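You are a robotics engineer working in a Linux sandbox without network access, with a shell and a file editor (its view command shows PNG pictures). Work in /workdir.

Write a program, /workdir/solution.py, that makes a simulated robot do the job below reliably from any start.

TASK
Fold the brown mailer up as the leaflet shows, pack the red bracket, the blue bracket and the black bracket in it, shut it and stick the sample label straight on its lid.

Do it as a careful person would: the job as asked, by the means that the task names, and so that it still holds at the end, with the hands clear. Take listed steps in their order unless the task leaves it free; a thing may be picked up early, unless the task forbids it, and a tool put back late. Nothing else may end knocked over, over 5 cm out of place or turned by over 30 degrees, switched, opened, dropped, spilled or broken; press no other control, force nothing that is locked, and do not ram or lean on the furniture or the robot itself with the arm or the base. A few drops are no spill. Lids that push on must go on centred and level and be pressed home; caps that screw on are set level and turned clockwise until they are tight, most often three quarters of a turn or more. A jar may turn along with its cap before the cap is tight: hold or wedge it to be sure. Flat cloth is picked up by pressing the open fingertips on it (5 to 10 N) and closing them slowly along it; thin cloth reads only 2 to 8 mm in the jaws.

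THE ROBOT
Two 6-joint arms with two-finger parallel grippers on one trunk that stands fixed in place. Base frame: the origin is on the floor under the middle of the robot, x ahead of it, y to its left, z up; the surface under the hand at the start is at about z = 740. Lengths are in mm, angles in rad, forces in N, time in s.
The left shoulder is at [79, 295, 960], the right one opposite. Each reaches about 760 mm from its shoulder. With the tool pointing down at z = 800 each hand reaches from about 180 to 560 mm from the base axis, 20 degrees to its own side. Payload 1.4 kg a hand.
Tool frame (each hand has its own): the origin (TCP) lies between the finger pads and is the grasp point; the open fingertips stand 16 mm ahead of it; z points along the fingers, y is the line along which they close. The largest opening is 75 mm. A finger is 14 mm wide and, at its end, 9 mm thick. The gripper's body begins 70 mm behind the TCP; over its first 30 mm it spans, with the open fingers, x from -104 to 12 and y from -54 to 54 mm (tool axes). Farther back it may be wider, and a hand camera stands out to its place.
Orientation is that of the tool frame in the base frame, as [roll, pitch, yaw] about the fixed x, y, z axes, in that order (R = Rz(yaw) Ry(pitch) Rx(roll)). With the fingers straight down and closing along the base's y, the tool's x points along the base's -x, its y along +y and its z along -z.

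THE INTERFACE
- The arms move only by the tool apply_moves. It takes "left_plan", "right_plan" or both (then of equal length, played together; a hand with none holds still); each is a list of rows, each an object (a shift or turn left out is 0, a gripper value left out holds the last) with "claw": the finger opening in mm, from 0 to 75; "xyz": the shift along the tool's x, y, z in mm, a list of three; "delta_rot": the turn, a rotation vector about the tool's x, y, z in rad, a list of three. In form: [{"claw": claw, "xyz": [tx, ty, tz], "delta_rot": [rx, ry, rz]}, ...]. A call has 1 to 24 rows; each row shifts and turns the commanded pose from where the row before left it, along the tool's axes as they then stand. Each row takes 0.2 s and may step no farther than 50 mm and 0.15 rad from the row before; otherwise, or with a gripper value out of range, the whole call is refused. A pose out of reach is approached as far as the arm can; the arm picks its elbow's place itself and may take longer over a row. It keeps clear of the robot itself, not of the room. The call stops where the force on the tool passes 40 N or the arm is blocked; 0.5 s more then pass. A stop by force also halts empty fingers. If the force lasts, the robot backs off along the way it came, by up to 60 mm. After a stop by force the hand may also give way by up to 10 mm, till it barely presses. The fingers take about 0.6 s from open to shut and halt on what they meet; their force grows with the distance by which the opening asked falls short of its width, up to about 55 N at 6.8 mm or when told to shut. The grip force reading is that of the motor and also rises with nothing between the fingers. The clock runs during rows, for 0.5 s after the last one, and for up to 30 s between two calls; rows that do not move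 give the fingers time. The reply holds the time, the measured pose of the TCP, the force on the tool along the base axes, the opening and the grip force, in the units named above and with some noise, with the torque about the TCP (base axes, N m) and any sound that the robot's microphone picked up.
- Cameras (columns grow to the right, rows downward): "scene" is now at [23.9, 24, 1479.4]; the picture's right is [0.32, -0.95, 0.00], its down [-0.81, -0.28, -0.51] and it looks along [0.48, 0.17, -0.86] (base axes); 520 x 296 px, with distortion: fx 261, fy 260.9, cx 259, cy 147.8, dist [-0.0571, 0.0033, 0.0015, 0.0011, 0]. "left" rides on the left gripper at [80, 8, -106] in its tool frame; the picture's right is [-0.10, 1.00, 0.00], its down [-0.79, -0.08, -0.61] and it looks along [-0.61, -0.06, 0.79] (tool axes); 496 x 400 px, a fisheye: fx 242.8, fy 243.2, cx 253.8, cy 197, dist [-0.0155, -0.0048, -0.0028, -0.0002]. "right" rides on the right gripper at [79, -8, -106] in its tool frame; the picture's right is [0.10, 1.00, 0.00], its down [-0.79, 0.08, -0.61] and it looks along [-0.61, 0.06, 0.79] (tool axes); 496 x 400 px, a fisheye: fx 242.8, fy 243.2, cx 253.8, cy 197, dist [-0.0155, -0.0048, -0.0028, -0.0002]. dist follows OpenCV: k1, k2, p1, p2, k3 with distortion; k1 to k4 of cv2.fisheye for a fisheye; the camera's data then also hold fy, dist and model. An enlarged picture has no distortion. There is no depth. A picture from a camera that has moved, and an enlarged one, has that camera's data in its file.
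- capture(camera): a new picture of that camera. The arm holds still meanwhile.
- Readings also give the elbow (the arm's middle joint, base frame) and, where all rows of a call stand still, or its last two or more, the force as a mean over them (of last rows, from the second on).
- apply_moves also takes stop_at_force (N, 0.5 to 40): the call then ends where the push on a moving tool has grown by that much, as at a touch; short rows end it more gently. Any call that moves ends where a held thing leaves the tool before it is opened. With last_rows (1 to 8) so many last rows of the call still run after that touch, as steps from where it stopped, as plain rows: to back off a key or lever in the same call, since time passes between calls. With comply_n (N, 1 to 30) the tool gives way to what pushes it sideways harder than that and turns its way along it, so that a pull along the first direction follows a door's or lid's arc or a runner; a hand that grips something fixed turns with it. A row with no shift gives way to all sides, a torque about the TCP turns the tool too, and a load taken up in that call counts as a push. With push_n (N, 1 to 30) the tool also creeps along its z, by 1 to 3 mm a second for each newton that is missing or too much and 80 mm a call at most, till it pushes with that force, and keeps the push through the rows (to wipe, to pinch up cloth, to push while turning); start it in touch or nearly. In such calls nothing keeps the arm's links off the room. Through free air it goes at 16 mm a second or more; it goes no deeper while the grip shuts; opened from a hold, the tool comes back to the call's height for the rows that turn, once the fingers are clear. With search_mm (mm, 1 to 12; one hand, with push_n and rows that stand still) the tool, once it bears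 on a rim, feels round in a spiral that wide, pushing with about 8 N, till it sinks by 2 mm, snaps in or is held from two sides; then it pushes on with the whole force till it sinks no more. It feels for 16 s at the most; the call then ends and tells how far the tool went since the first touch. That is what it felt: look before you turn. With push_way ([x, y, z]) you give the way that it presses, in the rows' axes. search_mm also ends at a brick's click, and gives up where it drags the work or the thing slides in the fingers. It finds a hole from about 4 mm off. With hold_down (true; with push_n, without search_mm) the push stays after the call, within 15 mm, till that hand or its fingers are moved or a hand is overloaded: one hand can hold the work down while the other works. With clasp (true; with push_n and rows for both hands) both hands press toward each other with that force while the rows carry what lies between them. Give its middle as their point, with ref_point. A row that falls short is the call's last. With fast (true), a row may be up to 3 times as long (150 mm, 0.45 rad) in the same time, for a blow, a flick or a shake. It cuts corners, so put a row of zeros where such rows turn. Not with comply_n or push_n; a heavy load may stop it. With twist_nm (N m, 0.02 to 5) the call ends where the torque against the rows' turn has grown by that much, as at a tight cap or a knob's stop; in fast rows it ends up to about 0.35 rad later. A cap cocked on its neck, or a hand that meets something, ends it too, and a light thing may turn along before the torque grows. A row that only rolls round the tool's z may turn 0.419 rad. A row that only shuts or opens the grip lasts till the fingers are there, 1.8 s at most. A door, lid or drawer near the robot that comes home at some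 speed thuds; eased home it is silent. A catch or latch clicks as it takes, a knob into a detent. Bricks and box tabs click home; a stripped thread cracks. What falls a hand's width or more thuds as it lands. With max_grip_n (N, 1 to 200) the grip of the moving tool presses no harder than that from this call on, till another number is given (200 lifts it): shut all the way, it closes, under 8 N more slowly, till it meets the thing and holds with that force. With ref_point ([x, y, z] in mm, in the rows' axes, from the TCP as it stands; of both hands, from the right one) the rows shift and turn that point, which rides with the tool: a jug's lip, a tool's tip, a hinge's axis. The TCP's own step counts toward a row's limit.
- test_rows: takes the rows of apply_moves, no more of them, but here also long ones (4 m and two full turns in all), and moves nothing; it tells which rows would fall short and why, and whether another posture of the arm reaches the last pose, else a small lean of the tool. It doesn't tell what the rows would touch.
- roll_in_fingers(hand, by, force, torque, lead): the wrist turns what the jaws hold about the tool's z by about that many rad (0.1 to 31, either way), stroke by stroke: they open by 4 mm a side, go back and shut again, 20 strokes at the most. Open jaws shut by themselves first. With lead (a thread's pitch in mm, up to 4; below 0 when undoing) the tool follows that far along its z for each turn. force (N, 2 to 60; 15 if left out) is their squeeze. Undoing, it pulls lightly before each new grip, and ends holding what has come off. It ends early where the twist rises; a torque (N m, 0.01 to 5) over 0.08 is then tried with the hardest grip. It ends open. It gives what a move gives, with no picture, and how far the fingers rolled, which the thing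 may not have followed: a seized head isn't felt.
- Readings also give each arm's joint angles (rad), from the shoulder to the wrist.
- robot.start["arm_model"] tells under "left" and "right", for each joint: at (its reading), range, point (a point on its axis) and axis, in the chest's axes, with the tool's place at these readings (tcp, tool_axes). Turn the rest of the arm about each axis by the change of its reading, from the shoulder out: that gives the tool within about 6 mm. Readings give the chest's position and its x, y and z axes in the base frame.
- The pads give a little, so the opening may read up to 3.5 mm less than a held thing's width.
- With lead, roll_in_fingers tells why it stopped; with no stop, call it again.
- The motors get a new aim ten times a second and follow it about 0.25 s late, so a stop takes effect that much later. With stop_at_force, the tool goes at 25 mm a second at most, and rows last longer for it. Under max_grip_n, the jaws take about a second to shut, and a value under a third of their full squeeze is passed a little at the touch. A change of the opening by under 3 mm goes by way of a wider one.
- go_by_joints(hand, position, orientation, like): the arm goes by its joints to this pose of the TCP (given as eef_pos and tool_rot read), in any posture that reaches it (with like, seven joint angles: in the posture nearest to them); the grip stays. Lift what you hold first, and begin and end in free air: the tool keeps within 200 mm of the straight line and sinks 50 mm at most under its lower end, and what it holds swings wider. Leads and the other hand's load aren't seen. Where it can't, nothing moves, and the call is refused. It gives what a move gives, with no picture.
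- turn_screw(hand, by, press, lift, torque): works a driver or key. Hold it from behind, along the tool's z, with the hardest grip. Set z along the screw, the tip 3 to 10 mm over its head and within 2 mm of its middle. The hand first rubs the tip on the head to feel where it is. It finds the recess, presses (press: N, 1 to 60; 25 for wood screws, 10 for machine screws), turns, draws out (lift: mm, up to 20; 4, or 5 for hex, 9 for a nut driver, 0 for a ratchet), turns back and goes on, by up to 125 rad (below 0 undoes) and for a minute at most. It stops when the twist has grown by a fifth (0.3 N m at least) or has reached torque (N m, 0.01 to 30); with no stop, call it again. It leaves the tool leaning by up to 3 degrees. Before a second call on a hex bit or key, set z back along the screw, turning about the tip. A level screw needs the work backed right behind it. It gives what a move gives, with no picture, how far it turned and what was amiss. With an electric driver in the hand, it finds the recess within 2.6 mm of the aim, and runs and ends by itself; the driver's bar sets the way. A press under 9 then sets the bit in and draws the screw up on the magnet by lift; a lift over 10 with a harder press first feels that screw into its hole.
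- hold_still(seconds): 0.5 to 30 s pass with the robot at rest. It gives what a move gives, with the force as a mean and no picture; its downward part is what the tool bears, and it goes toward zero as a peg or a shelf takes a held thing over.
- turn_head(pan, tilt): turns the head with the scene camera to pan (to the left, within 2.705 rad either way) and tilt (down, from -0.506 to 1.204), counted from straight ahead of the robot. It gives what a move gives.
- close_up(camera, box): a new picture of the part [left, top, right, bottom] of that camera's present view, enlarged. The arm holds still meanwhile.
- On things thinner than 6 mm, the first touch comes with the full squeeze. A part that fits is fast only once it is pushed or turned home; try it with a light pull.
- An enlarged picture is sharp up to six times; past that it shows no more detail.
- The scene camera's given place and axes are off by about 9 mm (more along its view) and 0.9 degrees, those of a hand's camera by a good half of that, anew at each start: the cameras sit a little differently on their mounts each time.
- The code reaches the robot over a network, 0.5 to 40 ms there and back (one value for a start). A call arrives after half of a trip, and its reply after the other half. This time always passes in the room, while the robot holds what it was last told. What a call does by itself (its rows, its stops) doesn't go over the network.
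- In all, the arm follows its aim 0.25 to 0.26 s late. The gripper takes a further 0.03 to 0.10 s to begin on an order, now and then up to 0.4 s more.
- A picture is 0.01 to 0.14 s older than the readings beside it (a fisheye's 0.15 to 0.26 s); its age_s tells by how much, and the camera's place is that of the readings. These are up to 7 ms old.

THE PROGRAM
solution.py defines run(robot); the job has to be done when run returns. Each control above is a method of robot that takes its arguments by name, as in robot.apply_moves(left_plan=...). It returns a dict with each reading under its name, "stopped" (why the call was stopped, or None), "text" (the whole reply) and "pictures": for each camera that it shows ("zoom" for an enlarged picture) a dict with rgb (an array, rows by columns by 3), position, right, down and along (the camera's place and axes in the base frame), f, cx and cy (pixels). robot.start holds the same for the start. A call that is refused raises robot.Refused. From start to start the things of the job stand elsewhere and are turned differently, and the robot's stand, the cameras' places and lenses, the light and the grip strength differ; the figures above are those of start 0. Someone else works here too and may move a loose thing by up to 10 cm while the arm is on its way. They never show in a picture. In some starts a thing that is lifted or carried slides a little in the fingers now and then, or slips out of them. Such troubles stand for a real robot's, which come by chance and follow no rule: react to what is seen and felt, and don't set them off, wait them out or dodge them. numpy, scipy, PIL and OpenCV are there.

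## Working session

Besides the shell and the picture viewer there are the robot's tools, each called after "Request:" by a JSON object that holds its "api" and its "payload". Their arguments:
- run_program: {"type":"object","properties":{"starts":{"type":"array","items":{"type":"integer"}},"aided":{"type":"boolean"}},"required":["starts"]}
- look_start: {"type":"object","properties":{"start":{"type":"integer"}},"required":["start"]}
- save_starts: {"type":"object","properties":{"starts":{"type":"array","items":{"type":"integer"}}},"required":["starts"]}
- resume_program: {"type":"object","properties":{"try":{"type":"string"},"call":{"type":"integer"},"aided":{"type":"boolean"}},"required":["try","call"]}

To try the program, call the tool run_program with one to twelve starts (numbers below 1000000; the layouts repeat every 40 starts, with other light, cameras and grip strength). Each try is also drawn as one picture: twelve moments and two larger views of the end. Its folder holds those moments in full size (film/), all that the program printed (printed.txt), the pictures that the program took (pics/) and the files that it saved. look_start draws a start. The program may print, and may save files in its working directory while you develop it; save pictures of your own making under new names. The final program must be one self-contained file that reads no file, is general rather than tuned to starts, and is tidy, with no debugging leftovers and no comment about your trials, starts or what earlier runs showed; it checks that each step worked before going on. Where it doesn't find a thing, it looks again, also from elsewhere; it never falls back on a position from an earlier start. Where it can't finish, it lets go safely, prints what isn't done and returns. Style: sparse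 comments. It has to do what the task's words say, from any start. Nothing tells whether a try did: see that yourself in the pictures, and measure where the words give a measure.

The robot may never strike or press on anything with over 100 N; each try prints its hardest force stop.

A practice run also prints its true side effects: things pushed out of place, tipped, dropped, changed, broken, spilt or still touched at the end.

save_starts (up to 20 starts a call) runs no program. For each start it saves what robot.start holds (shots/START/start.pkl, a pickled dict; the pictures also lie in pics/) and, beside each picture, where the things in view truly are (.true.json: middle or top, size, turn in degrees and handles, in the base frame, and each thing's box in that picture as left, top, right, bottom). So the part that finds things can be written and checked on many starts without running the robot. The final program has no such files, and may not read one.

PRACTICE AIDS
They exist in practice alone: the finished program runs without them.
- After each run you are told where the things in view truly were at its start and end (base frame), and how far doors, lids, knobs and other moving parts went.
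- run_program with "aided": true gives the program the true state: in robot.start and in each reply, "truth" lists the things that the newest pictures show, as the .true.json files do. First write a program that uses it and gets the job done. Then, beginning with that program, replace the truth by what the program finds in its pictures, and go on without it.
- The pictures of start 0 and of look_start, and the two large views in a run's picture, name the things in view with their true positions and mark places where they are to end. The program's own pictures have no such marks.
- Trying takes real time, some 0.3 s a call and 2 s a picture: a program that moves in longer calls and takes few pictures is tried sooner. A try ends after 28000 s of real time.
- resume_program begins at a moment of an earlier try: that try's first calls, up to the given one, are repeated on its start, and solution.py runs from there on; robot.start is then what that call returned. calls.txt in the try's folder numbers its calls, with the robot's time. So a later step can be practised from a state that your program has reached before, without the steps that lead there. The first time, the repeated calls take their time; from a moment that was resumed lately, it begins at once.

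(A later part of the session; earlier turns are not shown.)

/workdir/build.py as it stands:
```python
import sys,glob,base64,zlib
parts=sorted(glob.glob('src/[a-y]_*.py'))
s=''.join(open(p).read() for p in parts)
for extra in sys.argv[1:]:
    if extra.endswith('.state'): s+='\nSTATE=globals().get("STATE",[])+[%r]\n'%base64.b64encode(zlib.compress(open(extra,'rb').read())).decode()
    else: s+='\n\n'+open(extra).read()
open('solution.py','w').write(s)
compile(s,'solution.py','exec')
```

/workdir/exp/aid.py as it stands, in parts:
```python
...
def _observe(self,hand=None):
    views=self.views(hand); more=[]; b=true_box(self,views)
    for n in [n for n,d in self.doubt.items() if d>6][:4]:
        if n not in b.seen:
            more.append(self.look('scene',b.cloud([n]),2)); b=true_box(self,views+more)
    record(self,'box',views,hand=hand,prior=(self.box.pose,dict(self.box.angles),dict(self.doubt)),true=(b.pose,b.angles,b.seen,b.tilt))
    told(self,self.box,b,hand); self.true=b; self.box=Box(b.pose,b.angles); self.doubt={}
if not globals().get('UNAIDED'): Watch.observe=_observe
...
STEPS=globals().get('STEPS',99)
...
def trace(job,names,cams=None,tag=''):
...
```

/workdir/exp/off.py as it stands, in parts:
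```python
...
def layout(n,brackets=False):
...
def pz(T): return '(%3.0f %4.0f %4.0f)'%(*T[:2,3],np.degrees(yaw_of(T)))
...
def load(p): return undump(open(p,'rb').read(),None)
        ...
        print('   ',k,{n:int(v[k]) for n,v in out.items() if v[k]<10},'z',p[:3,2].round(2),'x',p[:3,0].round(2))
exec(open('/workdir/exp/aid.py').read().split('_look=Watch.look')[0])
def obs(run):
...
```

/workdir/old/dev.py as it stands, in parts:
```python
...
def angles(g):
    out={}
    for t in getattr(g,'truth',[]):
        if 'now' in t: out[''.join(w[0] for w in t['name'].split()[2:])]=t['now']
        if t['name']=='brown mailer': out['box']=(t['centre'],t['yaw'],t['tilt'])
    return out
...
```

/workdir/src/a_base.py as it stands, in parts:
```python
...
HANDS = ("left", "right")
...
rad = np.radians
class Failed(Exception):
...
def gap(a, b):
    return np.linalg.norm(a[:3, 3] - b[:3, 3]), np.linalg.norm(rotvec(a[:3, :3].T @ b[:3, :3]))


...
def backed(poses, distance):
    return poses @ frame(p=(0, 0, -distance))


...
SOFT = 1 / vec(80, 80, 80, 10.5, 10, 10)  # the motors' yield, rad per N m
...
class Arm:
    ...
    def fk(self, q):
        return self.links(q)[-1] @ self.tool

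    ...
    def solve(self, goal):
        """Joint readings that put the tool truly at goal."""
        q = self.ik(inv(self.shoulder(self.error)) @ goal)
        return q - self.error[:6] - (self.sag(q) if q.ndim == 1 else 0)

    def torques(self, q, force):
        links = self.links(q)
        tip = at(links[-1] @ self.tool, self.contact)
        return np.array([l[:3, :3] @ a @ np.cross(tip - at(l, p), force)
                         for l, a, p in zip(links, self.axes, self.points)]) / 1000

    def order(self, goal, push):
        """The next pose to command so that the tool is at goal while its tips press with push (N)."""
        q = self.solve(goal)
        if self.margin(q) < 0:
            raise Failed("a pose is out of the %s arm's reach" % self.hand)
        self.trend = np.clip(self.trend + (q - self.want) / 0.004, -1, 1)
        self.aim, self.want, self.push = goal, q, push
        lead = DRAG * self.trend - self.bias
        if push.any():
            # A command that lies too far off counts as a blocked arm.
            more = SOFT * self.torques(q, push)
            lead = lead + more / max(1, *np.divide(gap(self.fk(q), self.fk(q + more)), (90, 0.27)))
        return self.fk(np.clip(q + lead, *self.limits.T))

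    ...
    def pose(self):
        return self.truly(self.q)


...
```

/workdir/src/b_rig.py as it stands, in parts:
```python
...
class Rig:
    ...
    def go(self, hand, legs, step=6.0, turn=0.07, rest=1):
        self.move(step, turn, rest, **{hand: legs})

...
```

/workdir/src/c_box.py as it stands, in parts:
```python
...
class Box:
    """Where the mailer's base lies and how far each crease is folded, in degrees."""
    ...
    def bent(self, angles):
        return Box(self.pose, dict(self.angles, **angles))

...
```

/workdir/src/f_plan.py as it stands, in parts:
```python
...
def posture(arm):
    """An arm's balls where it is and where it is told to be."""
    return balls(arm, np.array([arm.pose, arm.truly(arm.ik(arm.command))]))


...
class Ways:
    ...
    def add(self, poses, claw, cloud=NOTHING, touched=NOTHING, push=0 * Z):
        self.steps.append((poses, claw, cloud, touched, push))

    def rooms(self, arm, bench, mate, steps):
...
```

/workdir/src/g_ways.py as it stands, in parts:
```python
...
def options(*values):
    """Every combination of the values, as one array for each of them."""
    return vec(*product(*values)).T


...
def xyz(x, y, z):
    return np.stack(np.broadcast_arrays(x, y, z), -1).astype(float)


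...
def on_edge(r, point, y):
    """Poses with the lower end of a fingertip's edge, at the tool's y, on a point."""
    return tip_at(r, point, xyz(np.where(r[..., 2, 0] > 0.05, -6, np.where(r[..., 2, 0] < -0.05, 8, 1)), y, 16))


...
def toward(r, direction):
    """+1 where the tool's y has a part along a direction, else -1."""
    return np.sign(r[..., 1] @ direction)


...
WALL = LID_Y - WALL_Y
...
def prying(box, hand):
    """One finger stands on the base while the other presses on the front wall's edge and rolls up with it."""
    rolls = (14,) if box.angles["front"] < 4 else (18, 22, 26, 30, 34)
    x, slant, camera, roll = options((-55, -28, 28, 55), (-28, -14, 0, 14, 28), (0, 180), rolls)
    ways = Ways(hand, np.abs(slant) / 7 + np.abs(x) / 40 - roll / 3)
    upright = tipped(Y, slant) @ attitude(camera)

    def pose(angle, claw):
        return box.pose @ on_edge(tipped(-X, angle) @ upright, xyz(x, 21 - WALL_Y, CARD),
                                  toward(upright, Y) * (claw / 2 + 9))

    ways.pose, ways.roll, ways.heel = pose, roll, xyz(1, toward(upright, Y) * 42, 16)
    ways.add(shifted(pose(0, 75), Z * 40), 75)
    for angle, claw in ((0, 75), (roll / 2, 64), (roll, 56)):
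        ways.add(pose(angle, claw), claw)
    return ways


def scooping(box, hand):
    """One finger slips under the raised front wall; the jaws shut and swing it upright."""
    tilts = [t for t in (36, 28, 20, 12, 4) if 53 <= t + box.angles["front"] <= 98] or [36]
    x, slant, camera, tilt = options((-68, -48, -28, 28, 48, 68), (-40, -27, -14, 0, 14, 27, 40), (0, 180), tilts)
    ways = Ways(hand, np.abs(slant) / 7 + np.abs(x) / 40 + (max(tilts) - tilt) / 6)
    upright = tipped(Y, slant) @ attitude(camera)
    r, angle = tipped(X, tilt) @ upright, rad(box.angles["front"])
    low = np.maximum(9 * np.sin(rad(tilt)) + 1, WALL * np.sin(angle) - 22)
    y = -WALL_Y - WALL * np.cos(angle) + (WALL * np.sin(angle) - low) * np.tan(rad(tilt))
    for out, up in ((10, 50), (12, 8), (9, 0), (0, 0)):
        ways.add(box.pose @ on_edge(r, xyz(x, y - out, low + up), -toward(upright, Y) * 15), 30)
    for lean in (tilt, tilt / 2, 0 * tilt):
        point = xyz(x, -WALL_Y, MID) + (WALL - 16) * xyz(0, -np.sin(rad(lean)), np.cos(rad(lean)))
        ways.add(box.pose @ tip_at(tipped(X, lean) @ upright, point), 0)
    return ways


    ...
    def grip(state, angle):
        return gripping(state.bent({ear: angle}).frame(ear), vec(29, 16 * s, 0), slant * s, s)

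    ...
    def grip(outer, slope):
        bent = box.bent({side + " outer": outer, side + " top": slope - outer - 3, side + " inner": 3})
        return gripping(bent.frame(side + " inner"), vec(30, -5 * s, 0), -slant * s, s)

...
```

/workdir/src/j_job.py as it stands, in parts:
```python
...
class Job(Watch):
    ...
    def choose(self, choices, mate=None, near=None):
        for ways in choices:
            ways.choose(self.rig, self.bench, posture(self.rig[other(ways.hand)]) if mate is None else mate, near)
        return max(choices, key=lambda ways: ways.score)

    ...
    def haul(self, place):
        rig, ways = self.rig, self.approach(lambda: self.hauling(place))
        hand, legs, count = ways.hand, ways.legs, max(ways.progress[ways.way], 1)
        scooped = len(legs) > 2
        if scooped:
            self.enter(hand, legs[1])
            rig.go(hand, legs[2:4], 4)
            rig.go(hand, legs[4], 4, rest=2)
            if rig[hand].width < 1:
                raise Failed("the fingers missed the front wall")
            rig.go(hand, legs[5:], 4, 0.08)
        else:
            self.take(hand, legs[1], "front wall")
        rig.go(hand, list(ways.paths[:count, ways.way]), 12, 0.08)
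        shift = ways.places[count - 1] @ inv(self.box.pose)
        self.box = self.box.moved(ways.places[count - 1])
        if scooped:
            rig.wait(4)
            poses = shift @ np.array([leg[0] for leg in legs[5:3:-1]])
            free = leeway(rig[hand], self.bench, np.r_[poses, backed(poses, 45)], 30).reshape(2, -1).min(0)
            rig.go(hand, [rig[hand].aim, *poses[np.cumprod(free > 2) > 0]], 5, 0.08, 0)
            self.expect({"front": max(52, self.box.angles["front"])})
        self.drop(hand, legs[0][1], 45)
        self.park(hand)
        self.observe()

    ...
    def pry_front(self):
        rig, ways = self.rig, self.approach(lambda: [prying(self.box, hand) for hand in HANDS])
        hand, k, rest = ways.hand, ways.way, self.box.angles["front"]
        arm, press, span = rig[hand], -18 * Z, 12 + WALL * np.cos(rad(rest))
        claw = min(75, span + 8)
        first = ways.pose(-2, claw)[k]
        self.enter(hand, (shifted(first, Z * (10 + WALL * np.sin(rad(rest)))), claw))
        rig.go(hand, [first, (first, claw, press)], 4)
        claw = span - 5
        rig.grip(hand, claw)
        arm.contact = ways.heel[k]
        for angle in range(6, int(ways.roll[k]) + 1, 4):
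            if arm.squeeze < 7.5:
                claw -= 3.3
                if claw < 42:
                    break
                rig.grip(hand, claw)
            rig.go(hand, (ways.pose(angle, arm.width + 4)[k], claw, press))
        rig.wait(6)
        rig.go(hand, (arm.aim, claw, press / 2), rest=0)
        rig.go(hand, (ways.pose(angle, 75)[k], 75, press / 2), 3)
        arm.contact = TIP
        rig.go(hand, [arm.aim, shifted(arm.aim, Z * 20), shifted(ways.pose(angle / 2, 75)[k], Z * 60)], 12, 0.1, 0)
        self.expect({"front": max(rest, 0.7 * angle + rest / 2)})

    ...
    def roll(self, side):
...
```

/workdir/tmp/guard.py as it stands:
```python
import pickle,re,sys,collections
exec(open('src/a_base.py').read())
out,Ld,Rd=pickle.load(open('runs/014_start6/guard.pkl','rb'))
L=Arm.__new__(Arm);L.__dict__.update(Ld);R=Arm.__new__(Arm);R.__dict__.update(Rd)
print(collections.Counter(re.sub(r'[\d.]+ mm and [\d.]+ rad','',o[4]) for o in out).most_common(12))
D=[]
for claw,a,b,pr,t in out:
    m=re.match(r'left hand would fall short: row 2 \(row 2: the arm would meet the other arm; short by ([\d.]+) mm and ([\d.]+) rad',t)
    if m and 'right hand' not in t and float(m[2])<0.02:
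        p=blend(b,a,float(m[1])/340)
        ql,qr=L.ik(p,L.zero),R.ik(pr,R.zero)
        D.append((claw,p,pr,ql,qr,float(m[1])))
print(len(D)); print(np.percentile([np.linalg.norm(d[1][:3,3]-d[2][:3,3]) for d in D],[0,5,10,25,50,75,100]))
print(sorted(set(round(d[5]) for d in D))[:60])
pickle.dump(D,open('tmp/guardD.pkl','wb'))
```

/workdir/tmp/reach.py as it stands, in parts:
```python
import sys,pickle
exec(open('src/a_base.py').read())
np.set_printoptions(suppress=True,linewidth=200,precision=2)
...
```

Request:
{"api": "resume_program", "payload": {"try": "115_start2", "call": 81, "aided": true}}

```text
start 2: the program ran to its end; ended at 204 s after 91 calls; force stops 0; side effects: none; picture: runs/120_start2/film.png
truly, at the start (base frame, mm): brown mailer middle [447.0, 358.0, 741.0], turned -94.0 degrees; red bracket middle [392.0, -94.0, 758.0], turned -6.0 degrees; brown mailer inside top [451.0, 358.0, 743.0], turned -94.0 degrees; blue bracket middle [465.0, 75.0, 758.0], turned -50.0 degrees; black bracket middle [352.0, 83.0, 758.0], turned 161.0 degrees; sample label middle [627.0, 105.0, 815.0], turned -123.0 degrees; brown mailer right front ear middle [356.0, 249.0, 741.0], turned to -0.0 degrees (shut 90.0, open 0.0); brown mailer front wall middle [362.0, 363.0, 741.0], turned to 0.0 degrees (shut 90.0, open 0.0); brown mailer right outer wall middle [439.0, 236.0, 741.0], turned to -0.0 degrees (shut 90.0, open 0.0); brown mailer right wall top middle [437.0, 203.0, 741.0], turned to 0.0 degrees (shut 90.0, open 0.0); brown mailer right inner wall middle [435.0, 172.0, 741.0], turned to 0.0 degrees (shut 90.0, open 0.0); brown mailer left front ear middle [371.0, 478.0, 741.0], turned to -0.0 degrees (shut 90.0, open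 0.0); pallet bracket middle [420.0, -223.0, 762.0], turned -93.0 degrees; brown mailer right back ear middle [524.0, 238.0, 741.0], turned to 0.0 degrees (shut 90.0, open 0.0); brown mailer left outer wall middle [455.0, 480.0, 741.0], turned to -0.0 degrees (shut 90.0, open 0.0); brown mailer back wall middle [533.0, 352.0, 741.0], turned to -0.0 degrees (shut 90.0, open 0.0)
truly, at the end (base frame, mm): brown mailer middle [466.0, 359.0, 742.0], turned -97.0 degrees; red bracket middle [392.0, -94.0, 758.0], turned -6.0 degrees; brown mailer inside top [470.0, 359.0, 743.0], turned -97.0 degrees; blue bracket middle [465.0, 75.0, 758.0], turned -50.0 degrees; black bracket middle [352.0, 83.0, 758.0], turned 161.0 degrees; sample label middle [627.0, 105.0, 815.0], turned -123.0 degrees; pallet bracket middle [420.0, -331.0, 762.0], turned -87.0 degrees; brown mailer front wall middle [383.0, 369.0, 751.0], turned to 19.1 degrees (shut 90.0, open 0.0); pallet bracket middle [420.0, -277.0, 762.0], turned -90.0 degrees; brown mailer right front ear middle [371.0, 255.0, 751.0], turned to 0.0 degrees (shut 90.0, open 0.0); pallet bracket middle [420.0, -223.0, 762.0], turned -93.0 degrees; brown mailer left front ear middle [398.0, 483.0, 751.0], turned to 0.0 degrees (shut 90.0, open 0.0); shallow bracket tray middle [470.0, -277.0, 747.0], turned -90.0 degrees; brown mailer right outer wall middle [452.0, 238.0, 742.0], turned to 0.2 degrees (shut 90.0, open 0.0); pallet bracket middle [520.0, -331.0, 762.0], turned -89.0 degrees; pallet bracket middle [520.0, -277.0, 762.0], turned -92.0 degrees
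truly, parts that move: brown mailer right front ear turns from 90 (shut) to 0 (open) degrees: -0 at the start, -0 to -0 on the way, 0 at the end; brown mailer front wall turns from 90 (shut) to 0 (open) degrees: 0 at the start, 0 to 40.3 on the way, 19.1 at the end; brown mailer right outer wall turns from 90 (shut) to 0 (open) degrees: -0 at the start, -0 to 0.2 on the way, 0.2 at the end; brown mailer right wall top turns from 90 (shut) to 0 (open) degrees: 0 at the start, 0 to 0 on the way, -0 at the end; brown mailer right inner wall turns from 90 (shut) to 0 (open) degrees: 0 at the start, 0 to 0 on the way, 0 at the end; brown mailer left front ear turns from 90 (shut) to 0 (open) degrees: -0 at the start, -0 to -0 on the way, 0 at the end; brown mailer right back ear turns from 90 (shut) to 0 (open) degrees: 0 at the start, 0 to 0 on the way, 0 at the end; brown mailer left outer wall turns from 90 (shut) to 0 (open) degrees: -0 at the start, -0 to 0.5 on the way, 0.2 at the end
lift_front #81 0s
   #111   front=6
lift_front #111 33s
   #151   front=19
lift_front #151 80s
   place (400 330 -130) 17 ['-13'] 12s
While trying to raise the front wall: the fingers missed the front wall
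   withdraw #161
   #172 (475 355 -97) d21  
lift_front #172 115s
```

```bash
cd /workdir; ls runs | tail -3
```

```text
118_start12
119_start12
120_start2
```

```bash
cd /workdir && tail -n +12 runs/119_start12/trace.txt | cut -c1-120; echo; tail -n +12 runs/120_start2/trace.txt | cut -c1-120
```

```text
    #108 m l [-49. -84.  69.] err [-0.  0. -1.] [0. 0. 0.] w75.0/75 g0 F14 front=5 d3 t0
    #119 m l [-21. -82.  20.] err [1. 0. 0.] [-0. -0.  0.] w75.0/75 g0 F5 front=5 d0 t0
    #121 m l [-26. -80.   0.] err [-4.  2. -4.] [0. 1. 0.] w74.8/75 g0 F15 front=5 d0 t0
    #123 g l [-26. -81.   0.] err [-5.  2. -4.] [ 0.  1. -0.] w65.5/65 g4 F14 front=5 d1 t0
    #125 g l [-25. -83.   0.] err [-4.  2. -4.] [ 1.  1. -0.] w62.0/61 g2 F15 front=5 d2 t0
    #127 m l [-24. -82.   6.] err [-3. -3. -5.] [-0.  0. -0.] w62.0/61 g2 F13 front=12 d2 t0
    #129 g l [-23. -83.   6.] err [-4. -2. -5.] [-0.  1. -0.] w58.3/58 g2 F12 front=10 d5 t0
    #131 m l [-23. -82.   8.] err [-4. -3. -5.] [-0.  1. -1.] w57.5/58 g0 F13 front=6 d5 t0
    #133 g l [-24. -81.   8.] err [-5. -3. -5.] [-0.  1. -1.] w54.0/55 g0 F12 front=6 d5 t0
    #135 m l [-24. -79.  10.] err [-5. -4. -6.] [-1.  1. -1.] w53.9/55 g0 F10 front=6 d5 t0
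    #137 g l [-24. -77.   9.] err [-5. -2. -6.] [-1.  1. -1.] w51.2/51 g0 F11 front=6 d5 t0
    #139 m l [-24. -77.  11.] err [-5. -4. -6.] [-1.  1. -1.] w50.9/51 g0 F10 front=6 d5 t0
    #141 g l [-24. -76.  11.] err [-5. -3. -6.] [-1.  1. -0.] w47.5/48 g0 F9 front=6 d5 t0
    #143 m l [-24. -74.  12.] err [-5. -4. -7.] [-1.  1. -1.] w47.5/48 g0 F10 front=6 d5 t0
    #145 g l [-25. -74.  13.] err [-6. -4. -6.] [-1.  1. -1.] w44.4/45 g0 F8 front=6 d5 t0
    #147 m l [-25. -71.  13.] err [-6. -3. -7.] [-0.  1. -1.] w44.3/45 g0 F8 front=6 d5 t0
    #149 w l [-25. -71.  13.] err [-6. -4. -7.] [-0.  1. -1.] w44.3/45 g0 F8 front=6 d5 t0
    #151 m l [-23. -70.  15.] err [-5. -3. -5.] [-1.  1. -1.] w41.0/42 g0 F7 front=6 d5 t0
    #153 m l [-22. -83.  25.] err [-4. -1. -4.] [ 0.  1. -1.] w74.0/75 g0 F7 front=6 d8 t0
    #155 m l [-21. -85.  75.] err [-2.  1. -3.] [ 0.  0. -0.] w74.6/75 g0 F12 front=6 d7 t0
    #166 m r [  31. -115.   25.] err [-3.  1. -2.] [-0.  0.  0.] w30.4/30 g0 F3 front=6 d0 t0
    #168 m r [  34. -107.   19.] err [ 1. -2. -0.] [-0. -0. -0.] w30.4/30 g0 F3 front=6 d0 t0
    #170 m r [ 28. -85.  34.] err [ 0. -2. -2.] [-0. -0. -0.] w0.2/0 g40 F3 front=6 d2 t0

    #116 m l [-28. -80.  17.] err [-0.  2. -0.] [-0.  0. -0.] w74.5/75 g0 F1 front=6 d0 t0
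    #118 m l [-26. -84.   1.] err [ 2. -2. -0.] [-0. -0. -0.] w74.6/75 g0 F20 front=6 d0 t0
    #120 g l [-27. -82.   1.] err [ 2. -2. -0.] [-0. -1. -0.] w66.1/65 g7 F20 front=6 d2 t0
    #122 g l [-26. -82.   1.] err [ 2. -2. -0.] [-0. -0. -0.] w63.8/61 g13 F20 front=6 d2 t0
    #124 m l [-27. -82.   7.] err [ 1. -6. -0.] [-1. -0. -0.] w63.8/61 g11 F19 front=16 d2 t0
    #126 m l [-26. -80.   9.] err [ 2. -5. -1.] [-0. -0. -0.] w63.3/61 g9 F18 front=21 d2 t0
    #128 m l [-26. -79.  12.] err [ 2. -4. -2.] [-1. -1. -0.] w62.7/61 g6 F18 front=26 d2 t0
    #130 g l [-26. -81.  12.] err [ 2. -6. -1.] [-1. -0. -0.] w60.1/58 g12 F17 front=25 d2 t0
    #132 m l [-26. -80.  14.] err [ 2. -7. -2.] [-1. -1.  0.] w59.8/58 g10 F17 front=30 d2 t0
    #134 m l [-26. -78.  16.] err [ 2. -6. -2.] [-1. -0. -0.] w59.1/58 g7 F17 front=35 d2 t0
    #136 g l [-27. -79.  17.] err [ 2. -8. -2.] [-2. -0.  0.] w56.9/55 g10 F17 front=35 d2 t0
    #138 m l [-27. -77.  18.] err [ 1. -8. -2.] [-1. -0.  0.] w56.5/55 g7 F18 front=40 d2 t0
    #140 w l [-27. -78.  19.] err [ 1. -9. -2.] [-2. -0.  0.] w56.5/55 g6 F18 front=40 d2 t0
    #142 m l [-27. -78.  20.] err [ 1. -9. -1.] [-2. -0.  0.] w56.1/55 g4 F8 front=40 d2 t0
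    #144 m l [-27. -86.  24.] err [  1. -10.   0.] [-2. -0.  0.] w74.6/75 g0 F7 front=19 d1 t0
    #146 m l [-28. -79.  74.] err [-0.  2.  0.] [1. 0. 0.] w75.2/75 g0 F8 front=19 d0 t0
    #156 m l [ -61. -103.   25.] err [0. 0. 0.] [-0. -0.  0.] w30.2/30 g0 F6 front=19 d0 t0
    #158 m l [-62. -91.  17.] err [-1.  0.  0.] [ 0.  0. -0.] w30.2/30 g0 F2 front=19 d0 t0
    #160 m l [ -63. -102.   35.] err [-2.  1. -0.] [-0.  1. -0.] w0.2/0 g41 F1 front=19 d21 t0
```

```bash
cd /workdir && tail -4 runs/118_start12/printed.txt; cat > tmp/t1.py <<'E'
exec(open('exp/off.py').read())
job=load('runs/115_start12/s80.state'); rig=job.rig; box=job.box.bent({'front':5})
w=prying(box,'left').choose(rig,job.bench,posture(rig['right'])); k=w.way; arm=rig['left']; print(k,w.roll[k],w.room)
arm.contact=w.heel[k]
for a in (-2,6,14,18,22,26):
    p=w.pose(a,60)[k]; q=arm.solve(p); more=SOFT*arm.torques(q,-18*Z); print(a,p[:3,2].round(2),q.round(2),more.round(2),np.round(gap(arm.fk(q),arm.fk(q+more)),2))
for n in range(40):
    rig,b,box,B,lab=layout(n,True); box=box.bent({'front':6}); out=[]
    for h in HANDS:
        w=prying(box,h); arm=rig[h]; free=w.rooms(arm,b,None,w.steps); best=(0,)
        for k in np.flatnonzero((free>2)&(w.roll>=26)):
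            arm.contact=w.heel[k]; f=[]
            for a in (0,22):
                q=arm.solve(w.pose(a,60)[k]); more=SOFT*arm.torques(q,-18*Z); g=gap(arm.fk(q),arm.fk(q+more)); f.append(18/max(g[0]/100,g[1]/0.32))
            best=max(best,(min(f),))
        out.append('%.0f'%best[0])
    print(n,pz(box.pose),*out,end=' | ' if n%4<3 else '\n')
E
python3 tmp/t1.py
```

```text
While trying to raise the front wall: stopped in row 2 (left hand): the arm was blocked (hand on something outside); the commanded pose is now the measured one
   withdraw #141
   #155 (520 88 10) d4  
lift_front #155 75s
19 34.0 9.653693235031227
-2 [ 0.23  0.08 -0.97] [0.63 1.2  0.8  0.93 1.74 0.91] [ 0.    0.11  0.05 -0.01 -0.04  0.01] [78.64  0.16]
6 [ 0.26 -0.05 -0.96] [0.59 1.04 1.09 0.69 1.64 0.89] [ 0.    0.11  0.06  0.04 -0.01  0.  ] [87.46  0.2 ]
14 [ 0.28 -0.18 -0.94] [0.55 0.94 1.31 0.49 1.53 0.89] [ 0.    0.11  0.06  0.08  0.02 -0.01] [97.86  0.25]
18 [ 0.3  -0.25 -0.92] [0.53 0.9  1.4  0.39 1.48 0.89] [ 0.    0.11  0.06  0.1   0.04 -0.02] [103.05   0.27]
22 [ 0.31 -0.31 -0.9 ] [0.51 0.86 1.48 0.29 1.42 0.89] [ 0.    0.11  0.06  0.12  0.06 -0.02] [107.98   0.29]
26 [ 0.32 -0.37 -0.87] [0.49 0.83 1.56 0.2  1.36 0.89] [ 0.    0.11  0.07  0.13  0.07 -0.03] [112.47   0.31]
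0 (455 314 -106) 32 0 | 1 (345 305 -87) 33 0 | 2 (447 358 -94) 31 0 | 3 (495 240 34) 26 0
4 (465 251 -92) 30 0 | 5 (407 179 -103) 32 15 | 6 (451 53 -86) 31 18 | 7 (503 136 -20) 34 0
8 (417 227 -102) 31 0 | 9 (477 277 -74) 31 0 | 10 (409 98 -73) 41 18 | 11 (323 171 -112) 31 22
12 (531 77 11) 15 15 | 13 (378 186 -81) 39 16 | 14 (427 281 -118) 35 0 | 15 (405 302 -69) 36 0
16 (478 246 -131) 34 0 | 17 (479 167 -66) 35 0 | 18 (419 288 -78) 33 0 | 19 (438 272 53) 29 0
20 (326 261 -81) 41 0 | 21 (491 282 18) 33 0 | 22 (376 210 -119) 35 15 | 23 (315 187 -85) 44 21
24 (501 293 -87) 27 0 | 25 (445 152 -15) 41 0 | 26 (359 222 -115) 36 15 | 27 (505 308 -86) 27 0
28 (420 157 -74) 38 14 | 29 (486 194 18) 30 0 | 30 (429 249 -115) 33 0 | 31 (462 99 10) 26 16
32 (440 287 -79) 32 0 | 33 (400 306 -115) 38 0 | 34 (514 278 41) 24 0 | 35 (448 314 -90) 30 0
36 (458 269 -71) 33 0 | 37 (501 258 -85) 27 0 | 38 (404 88 -58) 48 16 | 39 (395 105 -8) 38 18
```

```bash
cd /workdir && ls runs/119_start12/pics | head -50 | tr '\n' ' '; cat tmp/v.py; head -50 runs/119_start12/calls.txt | tail -14
```

```text
099_right.json 099_right.png 103_zoom.json 103_zoom.png 104_left.json 104_left.png 107_left.json 107_left.png 109_left.json 109_left.png 111_left.json 111_left.png 114_left.json 114_left.png 116_left.json 116_left.png 118_left.json 118_left.png 120_left.json 120_left.png 122_left.json 122_left.png 125_left.json 125_left.png 127_left.json 127_left.png 129_left.json 129_left.png 131_left.json 131_left.png 134_zoom.json 134_zoom.png 135_left.json 135_left.png 136_right.json 136_right.png 137_zoom.json 137_zoom.png 139_zoom.json 139_zoom.png 140_left.json 140_left.png 144_left.json 144_left.png 146_left.json 146_left.png 148_left.json 148_left.png 150_left.json 150_left.png exec(open('/workdir/exp/off.py').read())
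import sys
run=sys.argv[1]; cols=int(sys.argv[2]); scale=float(sys.argv[3]); ims=[]
O=obs(run)
for a in sys.argv[4:]:
    c,_,cams=a.partition(':')
    o=min(O,key=lambda o:abs(o['call']-int(c)))
    for d in o['views']:
        if not cams or d['camera'][0] in cams:
            im=mkview(d).pic['rgb']; f=min(1,520/im.shape[1],400/im.shape[0]); im=cv2.resize(im,None,fx=f,fy=f,interpolation=cv2.INTER_AREA); cv2.putText(im,str(o['call']),(4,16),0,0.6,(255,0,0),2); ims.append(im)
sheet(ims,cols,scale)
37 58.7 s close_up
38 58.9 s capture
39 60.1 s close_up
40 65.3 s apply_moves
41 66.4 s hold_still
42 66.5 s capture
43 70.9 s apply_moves
44 72.0 s hold_still
45 72.0 s capture
46 75.4 s apply_moves
47 76.5 s hold_still
48 76.5 s capture
49 80.3 s apply_moves
50 81.5 s hold_still
```

```bash
cd /workdir && ls runs/119_start12/pics/*.png | xargs -n1 basename | sed 's/.png//' | tr '\n' ' '; cd runs/119_start12/pics; python3 - <<'E'
import cv2,numpy as np
ims=[cv2.resize(cv2.imread('%d_left.png'%n)[130:330,130:370],None,fx=1.6,fy=1.6,interpolation=cv2.INTER_CUBIC) for n in (146,148,150,152,154,156)]
cv2.imwrite('/workdir/tmp/m.png',np.vstack([np.hstack(ims[:3]),np.hstack(ims[3:])]))
E
```

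```text
099_right 103_zoom 104_left 107_left 109_left 111_left 114_left 116_left 118_left 120_left 122_left 125_left 127_left 129_left 131_left 134_zoom 135_left 136_right 137_zoom 139_zoom 140_left 144_left 146_left 148_left 150_left 152_left 154_left 156_left 159_left 161_left 163_left 165_left 167_left 169_left 171_left 173_left 176_left 178_left 180_left 182_left 185_zoom 186_left 187_right 188_zoom 191_zoom 192_right 195_right 197_right 199_right 200_zoom 206_zoom 207_left 208_right 209_zoom 210_zoom 
```

View /workdir/tmp/m.png

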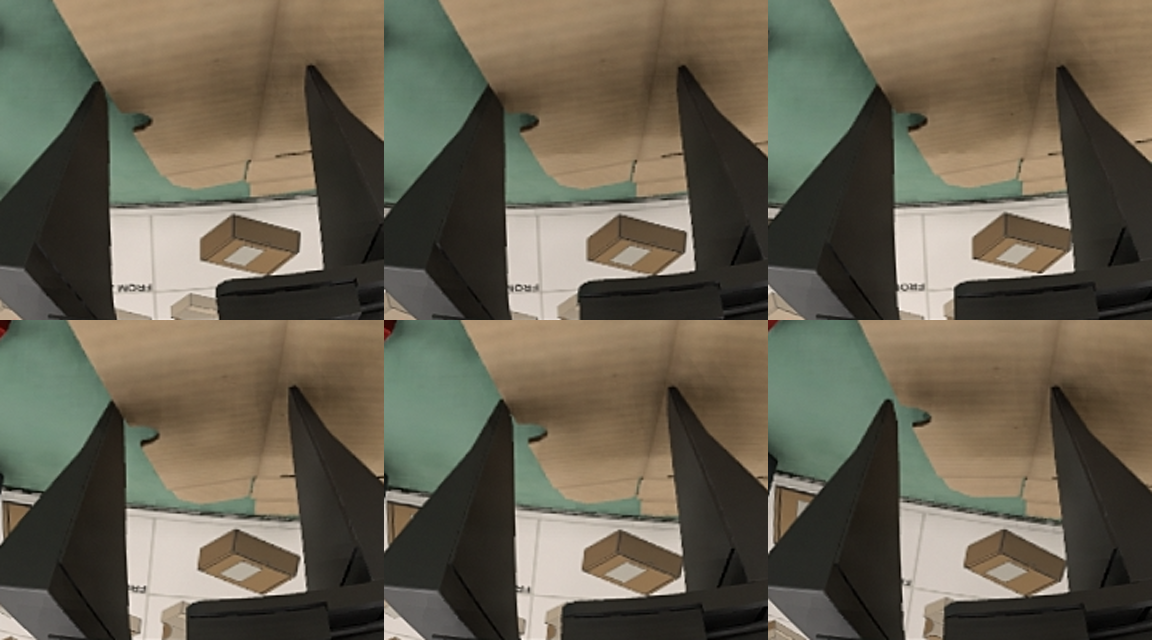

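```bash
cd /workdir && python3 - <<'E'
def sub(p,a,b):
    s=open(p).read(); assert s.count(a)==1,(p,a,s.count(a)); open(p,'w').write(s.replace(a,b))
sub('src/a_base.py','(90, 0.27)','(96, 0.28)')
sub('src/g_ways.py','options((-55, -28, 28, 55), (-28','options((-66, -44, 44, 66), (-28')
sub('src/g_ways.py','options((-68, -48, -28, 28, 48, 68), (-40','options((-68, -52, -36, 36, 52, 68), (-40')
sub('src/g_ways.py','''    for out, up in ((10, 50), (12, 8), (9, 0), (0, 0)):
        ways.add(box.pose @ on_edge(r, xyz(x, y - out, low + up), -toward(upright, Y) * 15), 30)
''','''    for out, up, claw in ((10, 50, 30), (12, 8, 30), (9, 0, 30), (-2, 0, 30), (-2, 0, 8)):
        ways.add(box.pose @ on_edge(r, xyz(x, y - out, low + up), -toward(upright, Y) * claw / 2), claw)
''')
sub('src/g_ways.py',"low = np.maximum(9 * np.sin(rad(tilt)) + 1,","low = np.maximum(9 * np.sin(rad(tilt)),")
sub('src/g_ways.py',"for t in (36, 28, 20, 12, 4) if 53 <= t + box.angles[\"front\"] <= 98] or [36]","for t in (44, 36, 28, 20, 12, 4) if 55 <= t + box.angles[\"front\"] <= 98] or [44]")
sub('src/j_job.py','''            rig.go(hand, legs[4], 4, rest=2)
            if rig[hand].width < 1:
                raise Failed("the fingers missed the front wall")
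            rig.go(hand, legs[5:], 4, 0.08)
''','''            rig.go(hand, legs[4], 4, rest=2)
            rig.grip(hand, 0, 0)
            rig.go(hand, legs[5], 4)
            if rig[hand].width < 1:
                raise Failed("the fingers missed the front wall")
            rig.go(hand, legs[6:], 4, 0.08)
''')
sub('src/j_job.py','legs[5:3:-1]','legs[6:4:-1]')
sub('src/j_job.py','-18 * Z, 12 + WALL','-20 * Z, 12 + WALL')
sub('exp/aid.py','self.box=Box(b.pose,b.angles); self.doubt={}','self.box=Box(b.pose,b.angles); self.doubt={n:d for n,d in self.doubt.items() if n not in b.seen and d<24}')
E
cat > sub.py <<'E'
def sub(p,a,b,n=1):
    p=p if '/' in p else __import__('glob').glob('/workdir/src/%s_*.py'%p)[0]
    s=open(p).read(); assert s.count(a)==n,(p,a[:60],s.count(a)); open(p,'w').write(s.replace(a,b))
E
cat > tmp/cfg.py <<'E'
STOP=('pack',); MAXFAIL=1; WATCHED=['front']; STEPS=9
def prepare(job): trace(job,('pry_front','haul','set_front','set_back'),('hand',))
E
python3 build.py exp/dev.py tmp/cfg.py runs/115_start12/s80.state runs/120_start2/s151.state exp/aid.py
```

```text
(no output)
```

Request:
{"api": "resume_program", "payload": {"try": "115_start12", "call": 80, "aided": true}}

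```text
start 12: the program ran to its end; ended at 223 s after 110 calls; force stops 0; side effects: none; picture: runs/121_start12/film.png
truly, at the start (base frame, mm): brown mailer middle [531.0, 77.0, 741.0], turned 11.0 degrees; red bracket middle [478.0, -102.0, 758.0], turned -43.0 degrees; brown mailer inside top [530.0, 81.0, 743.0], turned 11.0 degrees; blue bracket middle [538.0, -336.0, 758.0], turned 37.0 degrees; black bracket middle [399.0, -252.0, 758.0], turned 38.0 degrees; sample label middle [617.0, -220.0, 815.0], turned -89.0 degrees; brown mailer left inner wall middle [347.0, 41.0, 741.0], turned to 0.0 degrees (shut 90.0, open 0.0); brown mailer left wall top middle [379.0, 47.0, 741.0], turned to 0.0 degrees (shut 90.0, open 0.0); brown mailer left back ear middle [402.0, 138.0, 741.0], turned to 0.0 degrees (shut 90.0, open 0.0); brown mailer left outer wall middle [410.0, 54.0, 741.0], turned to -0.0 degrees (shut 90.0, open 0.0); brown mailer left front ear middle [434.0, -28.0, 741.0], turned to -0.0 degrees (shut 90.0, open 0.0); pallet bracket middle [420.0, -423.0, 762.0], turned -93.0 degrees; brown mailer left lid wing middle [396.0, 225.0, 741.0], turned to 0.0 degrees (shut 90.0, open 0.0); pallet bracket middle [520.0, -423.0, 762.0], turned -88.0 degrees; pallet bracket middle [420.0, -477.0, 762.0], turned -90.0 degrees; brown mailer back wall middle [514.0, 161.0, 741.0], turned to -0.0 degrees (shut 90.0, open 0.0)
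truly, at the end (base frame, mm): brown mailer middle [519.0, 113.0, 742.0], turned 13.0 degrees; red bracket middle [478.0, -102.0, 758.0], turned -43.0 degrees; brown mailer inside top [518.0, 117.0, 743.0], turned 13.0 degrees; blue bracket middle [538.0, -336.0, 758.0], turned 37.0 degrees; black bracket middle [399.0, -252.0, 758.0], turned 38.0 degrees; sample label middle [617.0, -220.0, 815.0], turned -89.0 degrees; pallet bracket middle [420.0, -423.0, 762.0], turned -93.0 degrees; brown mailer left lid wing middle [380.0, 256.0, 742.0], turned to 0.2 degrees (shut 90.0, open 0.0); pallet bracket middle [420.0, -477.0, 762.0], turned -90.0 degrees; brown mailer tuck flap middle [462.0, 356.0, 742.0], turned to 0.0 degrees (shut 90.0, open 0.0); brown mailer lid middle [480.0, 278.0, 742.0], turned to 0.4 degrees (shut 90.0, open 0.0); brown mailer left back ear middle [388.0, 169.0, 742.0], turned to 0.3 degrees (shut 90.0, open 0.0); pallet bracket middle [420.0, -531.0, 762.0], turned -87.0 degrees; pallet bracket middle [520.0, -423.0, 762.0], turned -88.0 degrees; shallow bracket tray middle [470.0, -477.0, 747.0], turned -90.0 degrees; pallet bracket middle [520.0, -477.0, 762.0], turned -92.0 degrees
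truly, parts that move: brown mailer left inner wall turns from 90 (shut) to 0 (open) degrees: 0 at the start, -0.1 to 0 on the way, -0.1 at the end; brown mailer left wall top turns from 90 (shut) to 0 (open) degrees: 0 at the start, -0.1 to 0 on the way, -0.1 at the end; brown mailer left back ear turns from 90 (shut) to 0 (open) degrees: 0 at the start, 0 to 0.3 on the way, 0.3 at the end; brown mailer left outer wall turns from 90 (shut) to 0 (open) degrees: -0 at the start, -0 to 0.8 on the way, 0.2 at the end; brown mailer left front ear turns from 90 (shut) to 0 (open) degrees: -0 at the start, -0 to 0.4 on the way, 0.4 at the end; brown mailer left lid wing turns from 90 (shut) to 0 (open) degrees: 0 at the start, 0 to 0.2 on the way, 0.2 at the end; brown mailer back wall turns from 90 (shut) to 0 (open) degrees: -0 at the start, -0.4 to -0 on the way, -0.4 at the end; brown mailer tuck flap turns from 90 (shut) to 0 (open) degrees: -0 at the start, -0 to -0 on the way, 0 at the end
lift_front #80 0s
   #114 (521 86 11) d6  front=10
lift_front #114 39s
   #118   front=4
   #166 (518 101 10) d16  front=26
lift_front #166 94s
   place (440 230 -120) 14 ['14'] 4s
   #169   front=19
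While trying to raise the front wall: the fingers missed the front wall
   withdraw #180
   #190 (510 116 13) d19  
lift_front #190 129s
```

Request:
{"api": "resume_program", "payload": {"try": "120_start2", "call": 151, "aided": true}}

```text
start 2: the program ran to its end; ended at 327 s after 135 calls; force stops 0; side effects: none; picture: runs/122_start2/film.png
truly, at the start (base frame, mm): brown mailer middle [447.0, 358.0, 741.0], turned -94.0 degrees; red bracket middle [392.0, -94.0, 758.0], turned -6.0 degrees; brown mailer inside top [451.0, 358.0, 743.0], turned -94.0 degrees; blue bracket middle [465.0, 75.0, 758.0], turned -50.0 degrees; black bracket middle [352.0, 83.0, 758.0], turned 161.0 degrees; sample label middle [627.0, 105.0, 815.0], turned -123.0 degrees; brown mailer right front ear middle [356.0, 249.0, 741.0], turned to -0.0 degrees (shut 90.0, open 0.0); brown mailer front wall middle [362.0, 363.0, 741.0], turned to 0.0 degrees (shut 90.0, open 0.0); brown mailer right outer wall middle [439.0, 236.0, 741.0], turned to -0.0 degrees (shut 90.0, open 0.0); brown mailer right wall top middle [437.0, 203.0, 741.0], turned to 0.0 degrees (shut 90.0, open 0.0); brown mailer right inner wall middle [435.0, 172.0, 741.0], turned to 0.0 degrees (shut 90.0, open 0.0); brown mailer left front ear middle [371.0, 478.0, 741.0], turned to -0.0 degrees (shut 90.0, open 0.0); pallet bracket middle [420.0, -223.0, 762.0], turned -93.0 degrees; brown mailer right back ear middle [524.0, 238.0, 741.0], turned to 0.0 degrees (shut 90.0, open 0.0); brown mailer left outer wall middle [455.0, 480.0, 741.0], turned to -0.0 degrees (shut 90.0, open 0.0); brown mailer back wall middle [533.0, 352.0, 741.0], turned to -0.0 degrees (shut 90.0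, open 0.0)
truly, at the end (base frame, mm): brown mailer middle [514.0, 368.0, 742.0], turned -93.0 degrees; red bracket middle [392.0, -94.0, 758.0], turned -6.0 degrees; brown mailer inside top [518.0, 368.0, 743.0], turned -93.0 degrees; blue bracket middle [465.0, 75.0, 758.0], turned -50.0 degrees; black bracket middle [352.0, 83.0, 758.0], turned 161.0 degrees; sample label middle [627.0, 105.0, 815.0], turned -123.0 degrees; pallet bracket middle [420.0, -331.0, 762.0], turned -87.0 degrees; pallet bracket middle [420.0, -277.0, 762.0], turned -90.0 degrees; brown mailer front wall middle [430.0, 373.0, 748.0], turned to 13.7 degrees (shut 90.0, open 0.0); pallet bracket middle [420.0, -223.0, 762.0], turned -93.0 degrees; brown mailer right front ear middle [425.0, 258.0, 748.0], turned to 0.0 degrees (shut 90.0, open 0.0); shallow bracket tray middle [470.0, -277.0, 747.0], turned -90.0 degrees; pallet bracket middle [520.0, -331.0, 762.0], turned -89.0 degrees; brown mailer left front ear middle [436.0, 487.0, 748.0], turned to 0.2 degrees (shut 90.0, open 0.0); pallet bracket middle [520.0, -277.0, 762.0], turned -92.0 degrees; pallet bracket middle [520.0, -223.0, 762.0], turned -88.0 degrees
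truly, parts that move: brown mailer right front ear turns from 90 (shut) to 0 (open) degrees: -0 at the start, -0 to 0.1 on the way, 0 at the end; brown mailer front wall turns from 90 (shut) to 0 (open) degrees: 0 at the start, 0 to 45.3 on the way, 13.7 at the end; brown mailer right outer wall turns from 90 (shut) to 0 (open) degrees: -0 at the start, -0 to 0.7 on the way, 0.2 at the end; brown mailer right wall top turns from 90 (shut) to 0 (open) degrees: 0 at the start, -0.1 to 0 on the way, -0.1 at the end; brown mailer right inner wall turns from 90 (shut) to 0 (open) degrees: 0 at the start, -0.1 to 0 on the way, -0.1 at the end; brown mailer left front ear turns from 90 (shut) to 0 (open) degrees: -0 at the start, -0 to 0.2 on the way, 0.2 at the end; brown mailer right back ear turns from 90 (shut) to 0 (open) degrees: 0 at the start, 0 to 0.2 on the way, 0.2 at the end; brown mailer left outer wall turns from 90 (shut) to 0 (open) degrees: -0 at the start, -0 to 0.9 on the way, 0.3 at the end
lift_front #151 0s
   place (400 330 -130) 17 ['-13'] 10s
   #154 (461 354 -94) d5  front=12
  [166] stopped in row 4 (left hand): the held thing left the tool
   #182 (498 362 -93) d142  
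lift_front #185 51s
   #223   front=15
lift_front #223 97s
   #261   front=22
lift_front #261 139s
   place (400 330 -120) 18 ['-12'] 12s
While trying to raise the front wall: the fingers missed the front wall
   withdraw #275
   #286 (523 363 -93) d22  front=14
lift_front #286 180s
```

```bash
cd /workdir && tail -n 32 runs/121_start12/trace.txt | cut -c1-120; echo; (head -9 runs/122_start2/trace.txt; echo; tail -n 6 runs/122_start2/trace.txt) | cut -c1-120; cat exp/e22.py
```

```text
    #98 m l [-43. -81.   6.] err [-6. -1. -6.] [1. 1. 0.] w60.6/58 g11 F16 front=12 d4 t0
    #100 m l [-43. -79.   8.] err [-6.  0. -7.] [ 1.  1. -0.] w60.6/58 g10 F15 front=17 d4 t0
    #102 w l [-43. -79.   9.] err [-6.  0. -6.] [ 1.  1. -0.] w60.2/58 g9 F15 front=17 d4 t0
    #104 m l [-43. -81.  11.] err [-6. -1. -3.] [ 0.  1. -0.] w58.2/58 g0 F7 front=4 d5 t0
    #106 m l [-41. -89.  13.] err [-5. -1. -3.] [ 0.  1. -0.] w74.8/75 g0 F8 front=4 d8 t0
    #108 m l [-36. -90.  74.] err [ 1. -2.  4.] [-0. -0. -0.] w75.3/75 g0 F9 front=4 d6 t0
    #120 m l [-37. -83.  19.] err [ 0. -1.  2.] [-0. -0.  0.] w75.3/75 g0 F14 front=4 d0 t0
    #122 m l [-42. -79.  -1.] err [-4.  4. -5.] [1. 1. 0.] w75.2/75 g0 F22 front=4 d1 t0
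    #124 g l [-42. -81.  -2.] err [-4.  3. -5.] [ 1.  1. -0.] w66.5/65 g7 F16 front=5 d2 t0
    #126 g l [-41. -83.  -1.] err [-3.  2. -4.] [1. 1. 0.] w61.8/61 g5 F17 front=5 d3 t0
    #128 m l [-43. -79.   2.] err [-5.  1. -7.] [ 1.  1. -0.] w62.0/61 g3 F20 front=14 d3 t0
    #130 g l [-42. -82.   4.] err [-4. -2. -6.] [-0.  1. -0.] w60.0/58 g11 F16 front=14 d3 t0
    #132 m l [-43. -79.   5.] err [-5. -0. -7.] [ 0.  1. -0.] w59.7/58 g10 F15 front=19 d3 t0
    #134 m l [-42. -78.   9.] err [-4. -1. -6.] [0. 0. 0.] w59.5/58 g8 F15 front=23 d3 t0
    #136 m l [-42. -78.  11.] err [-5. -1. -6.] [ 1.  0. -0.] w59.0/58 g6 F14 front=27 d3 t0
    #138 g l [-41. -80.  10.] err [-5. -1. -7.] [ 1.  1. -0.] w56.1/55 g4 F13 front=26 d6 t0
    #140 m l [-41. -79.  12.] err [-5. -2. -7.] [ 0.  1. -0.] w55.8/55 g4 F14 front=30 d6 t0
    #142 g l [-42. -80.  12.] err [-6. -2. -7.] [ 0.  1. -1.] w52.6/52 g3 F12 front=29 d7 t0
    #144 m l [-42. -78.  14.] err [-6. -3. -7.] [ 0.  1. -1.] w52.3/52 g3 F12 front=33 d7 t0
    #146 g l [-41. -80.  15.] err [-6. -4. -6.] [-0.  0. -1.] w49.6/48 g6 F11 front=33 d8 t0
    #148 m l [-42. -79.  16.] err [-7. -5. -6.] [-0.  0. -1.] w49.5/48 g6 F10 front=36 d9 t0
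    #150 g l [-41. -80.  18.] err [-6. -4. -5.] [-0.  0. -1.] w46.8/45 g10 F12 front=36 d10 t0
    #152 m l [-42. -78.  19.] err [-6. -5. -5.] [ 0.  1. -1.] w46.4/45 g10 F12 front=39 d10 t0
    #154 w l [-42. -78.  19.] err [-6. -5. -5.] [ 0.  1. -1.] w46.4/45 g10 F12 front=39 d10 t0
    #156 m l [-40. -80.  21.] err [-5. -3. -3.] [-0.  1. -1.] w46.3/45 g9 F6 front=39 d14 t0
    #158 m l [-40. -87.  25.] err [-4.  2. -5.] [ 1.  1. -0.] w74.6/75 g0 F8 front=19 d16 t0
    #160 m l [-37. -92.  76.] err [-1.  4. -2.] [ 1.  0. -0.] w74.9/75 g0 F11 front=19 d16 t0
    #171 m r [  74. -104.   33.] err [2. 2. 6.] [ 0. -1. -0.] w29.9/30 g0 F8 front=15 d3 t0
    #173 m r [  74. -102.   26.] err [ 5. -3.  6.] [ 0. -1. -1.] w29.9/30 g0 F3 front=12 d10 t5
    #175 m r [  72. -113.   21.] err [4. 1. 9.] [ 0. -1. -0.] w7.7/8 g0 F2 front=12 d16 t2
    #177 g r [  71. -116.   20.] err [3. 0. 7.] [ 0. -1. -0.] w0.0/0 g40 F3 front=13 d18 t1
    #179 m r [  66. -109.   25.] err [-2. -2. -6.] [-0.  1. -1.] w0.0/0 g40 F2 front=15 d20 t0

    #156 m l [ -60. -110.   26.] err [ 1.  0. -0.] [ 0. -0. -0.] w30.1/30 g0 F3 front=12 d0 t0
    #158 m l [-63. -97.  19.] err [-1. -1.  1.] [ 0. -0.  0.] w30.1/30 g0 F3 front=12 d0 t0
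    #160 m l [ -61. -112.   13.] err [-1.  2.  2.] [ 0.  0. -0.] w6.9/8 g0 F2 front=11 d9 t0
    #162 g l [ -60. -113.   13.] err [-0.  2.  3.] [ 1.  0. -0.] w1.4/0 g56 F2 front=11 d11 t1
    #164 m l [ -60. -110.   33.] err [-2.  1.  2.] [ 0.  1. -0.] w1.2/0 g56 F5 front=16 d29 t4
    #167 m l [-61. -91.  45.] err [-2.  1.  2.] [0. 1. 0.] w0.0/0 g41 F3 front=14 d38 t0
    #169 m l [ -52. -102.   42.] err [-1. -2. -1.] [-0.  0.  0.] w0.0/0 g41 F4 front=14 d38 t0
    #171 w l [ -53. -102.   43.] err [-1. -1. -1.] [-0.  0.  0.] w0.0/0 g41 F1 front=14 d142 t0
    #173 m l [ -63. -111.   43.] err [-2.  2.  3.] [0. 0. 0.] w0.0/0 g42 F3 front=14 d142 t0

    #256 m l [ 43. -80.  73.] err [0. 2. 1.] [1. 0. 0.] w74.9/75 g0 F7 front=22 d3 t0
    #266 m l [-67. -99.  22.] err [ 1. -0.  0.] [-0. -0.  0.] w29.6/30 g0 F3 front=11 d1 t1
    #268 m l [ -65. -100.   14.] err [-0. -8. -0.] [-1. -1.  0.] w29.7/30 g1 F11 front=4 d8 t3
    #270 m l [ -67. -109.   11.] err [-3.  3.  3.] [ 1.  1. -0.] w7.5/8 g0 F4 front=6 d18 t2
    #272 g l [ -65. -114.   10.] err [-2.  2.  2.] [ 1.  1. -0.] w0.0/0 g43 F3 front=8 d22 t2
    #274 m l [ -65. -103.   37.] err [-2.  1.  1.] [ 1.  1. -0.] w0.0/0 g43 F2 front=14 d22 t0
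def run(robot):
    g,e=load_state(robot); box=Box(e['box'],e.get('angles')); A=g['left']
    name='front'; L=57.7
    def st(tag,cams=('left',)):
        nonlocal box
        box=truth_box(g,box,cams); print('  %-7s'%tag,A.width,g.last['left_grip_force'],A.force,gap(A.pose,A.aim)[0].round(1),brief(box))
    st('start')
    H=box.crease(name)@frame(p=(0,-25,0)); out=np.degrees(yaw_of(H))
    R0=attitude(out-90); sgn=-np.sign((H[:3,:3].T@R0[:,1])[0])
    RR=lambda t: rot(H[:3,1]*rad(t))@R0
    def P(t,x,z,w): return tip_at(RR(t),at(H,(x,0,z-MID)),vec(1,-sgn*w/2,16))
    t=35; w=26; phi=rad(box.angles[name]); ex,ez=L*np.cos(phi),L*np.sin(phi)
    z=9*np.sin(rad(t))+1; x=ex-(ez-z)*np.tan(rad(t))
    g.move(left=[(P(10,x+25,70,w),w),P(t,x+25,50,w),P(t,x+18,z+8,w)]); g.move(step=4,left=[P(t,x+12,z,w),P(t,x,z,w)],rest=1); st('under')
    def G(phi,depth,press=0):
        return shifted(tip_at(RR(90-phi),at(H,(L-depth)*vec(np.cos(rad(phi)),0,np.sin(rad(phi))))),-press*Z)
    g.move(step=4,left=(G(90-t,16),0),rest=2); st('shut')
    g.move(step=4,turn=0.08,left=[G(p,16,2) for p in (65,75,90)],rest=1); st('90')
    g.grip(left=12,rest=1); g.move(step=5,left=G(90,30)); g.grip(left=0,rest=1); st('regrip')
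    hold=inv(box.pose)@A.pose
    target=flat(420,120,rad(-24))
    g.move(step=12,turn=0.08,left=target@hold,rest=1); st('carried',('left','scene'))
    save_state(g,'carried',box=box.pose,angles=box.angles,hold=hold)
    print(hold)
```

```bash
cd /workdir && python3 - <<'E'
from sub import sub
sub('g','''    for out, up, claw in ((10, 50, 30), (12, 8, 30), (9, 0, 30), (-2, 0, 30), (-2, 0, 8)):
        ways.add(box.pose @ on_edge(r, xyz(x, y - out, low + up), -toward(upright, Y) * claw / 2), claw)
''','''    for out, back, claw in ((11, 60, 30), (11, 14, 30), (10, 0, 30), (-1, 0, 30), (-1, 0, 8)):
        ways.add(box.pose @ backed(on_edge(r, xyz(x, y - out, low), -toward(upright, Y) * claw / 2), back), claw)
''')
sub('j','''            rig.go(hand, legs[5], 4)
            if rig[hand].width < 1:
                raise Failed("the fingers missed the front wall")
            rig.go(hand, legs[6:], 4, 0.08)
''','''            rig.go(hand, legs[5:], 4, 0.08)
            if rig[hand].width < 1:
                raise Failed("the fingers missed the front wall")
''')
sub('j','0.7 * angle + rest / 2','0.55 * angle + rest / 2')
E
python3 build.py exp/dev.py tmp/cfg.py runs/121_start12/s166.state runs/120_start2/s151.state runs/122_start2/s261.state exp/aid.py
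```

```text
(no output)
```

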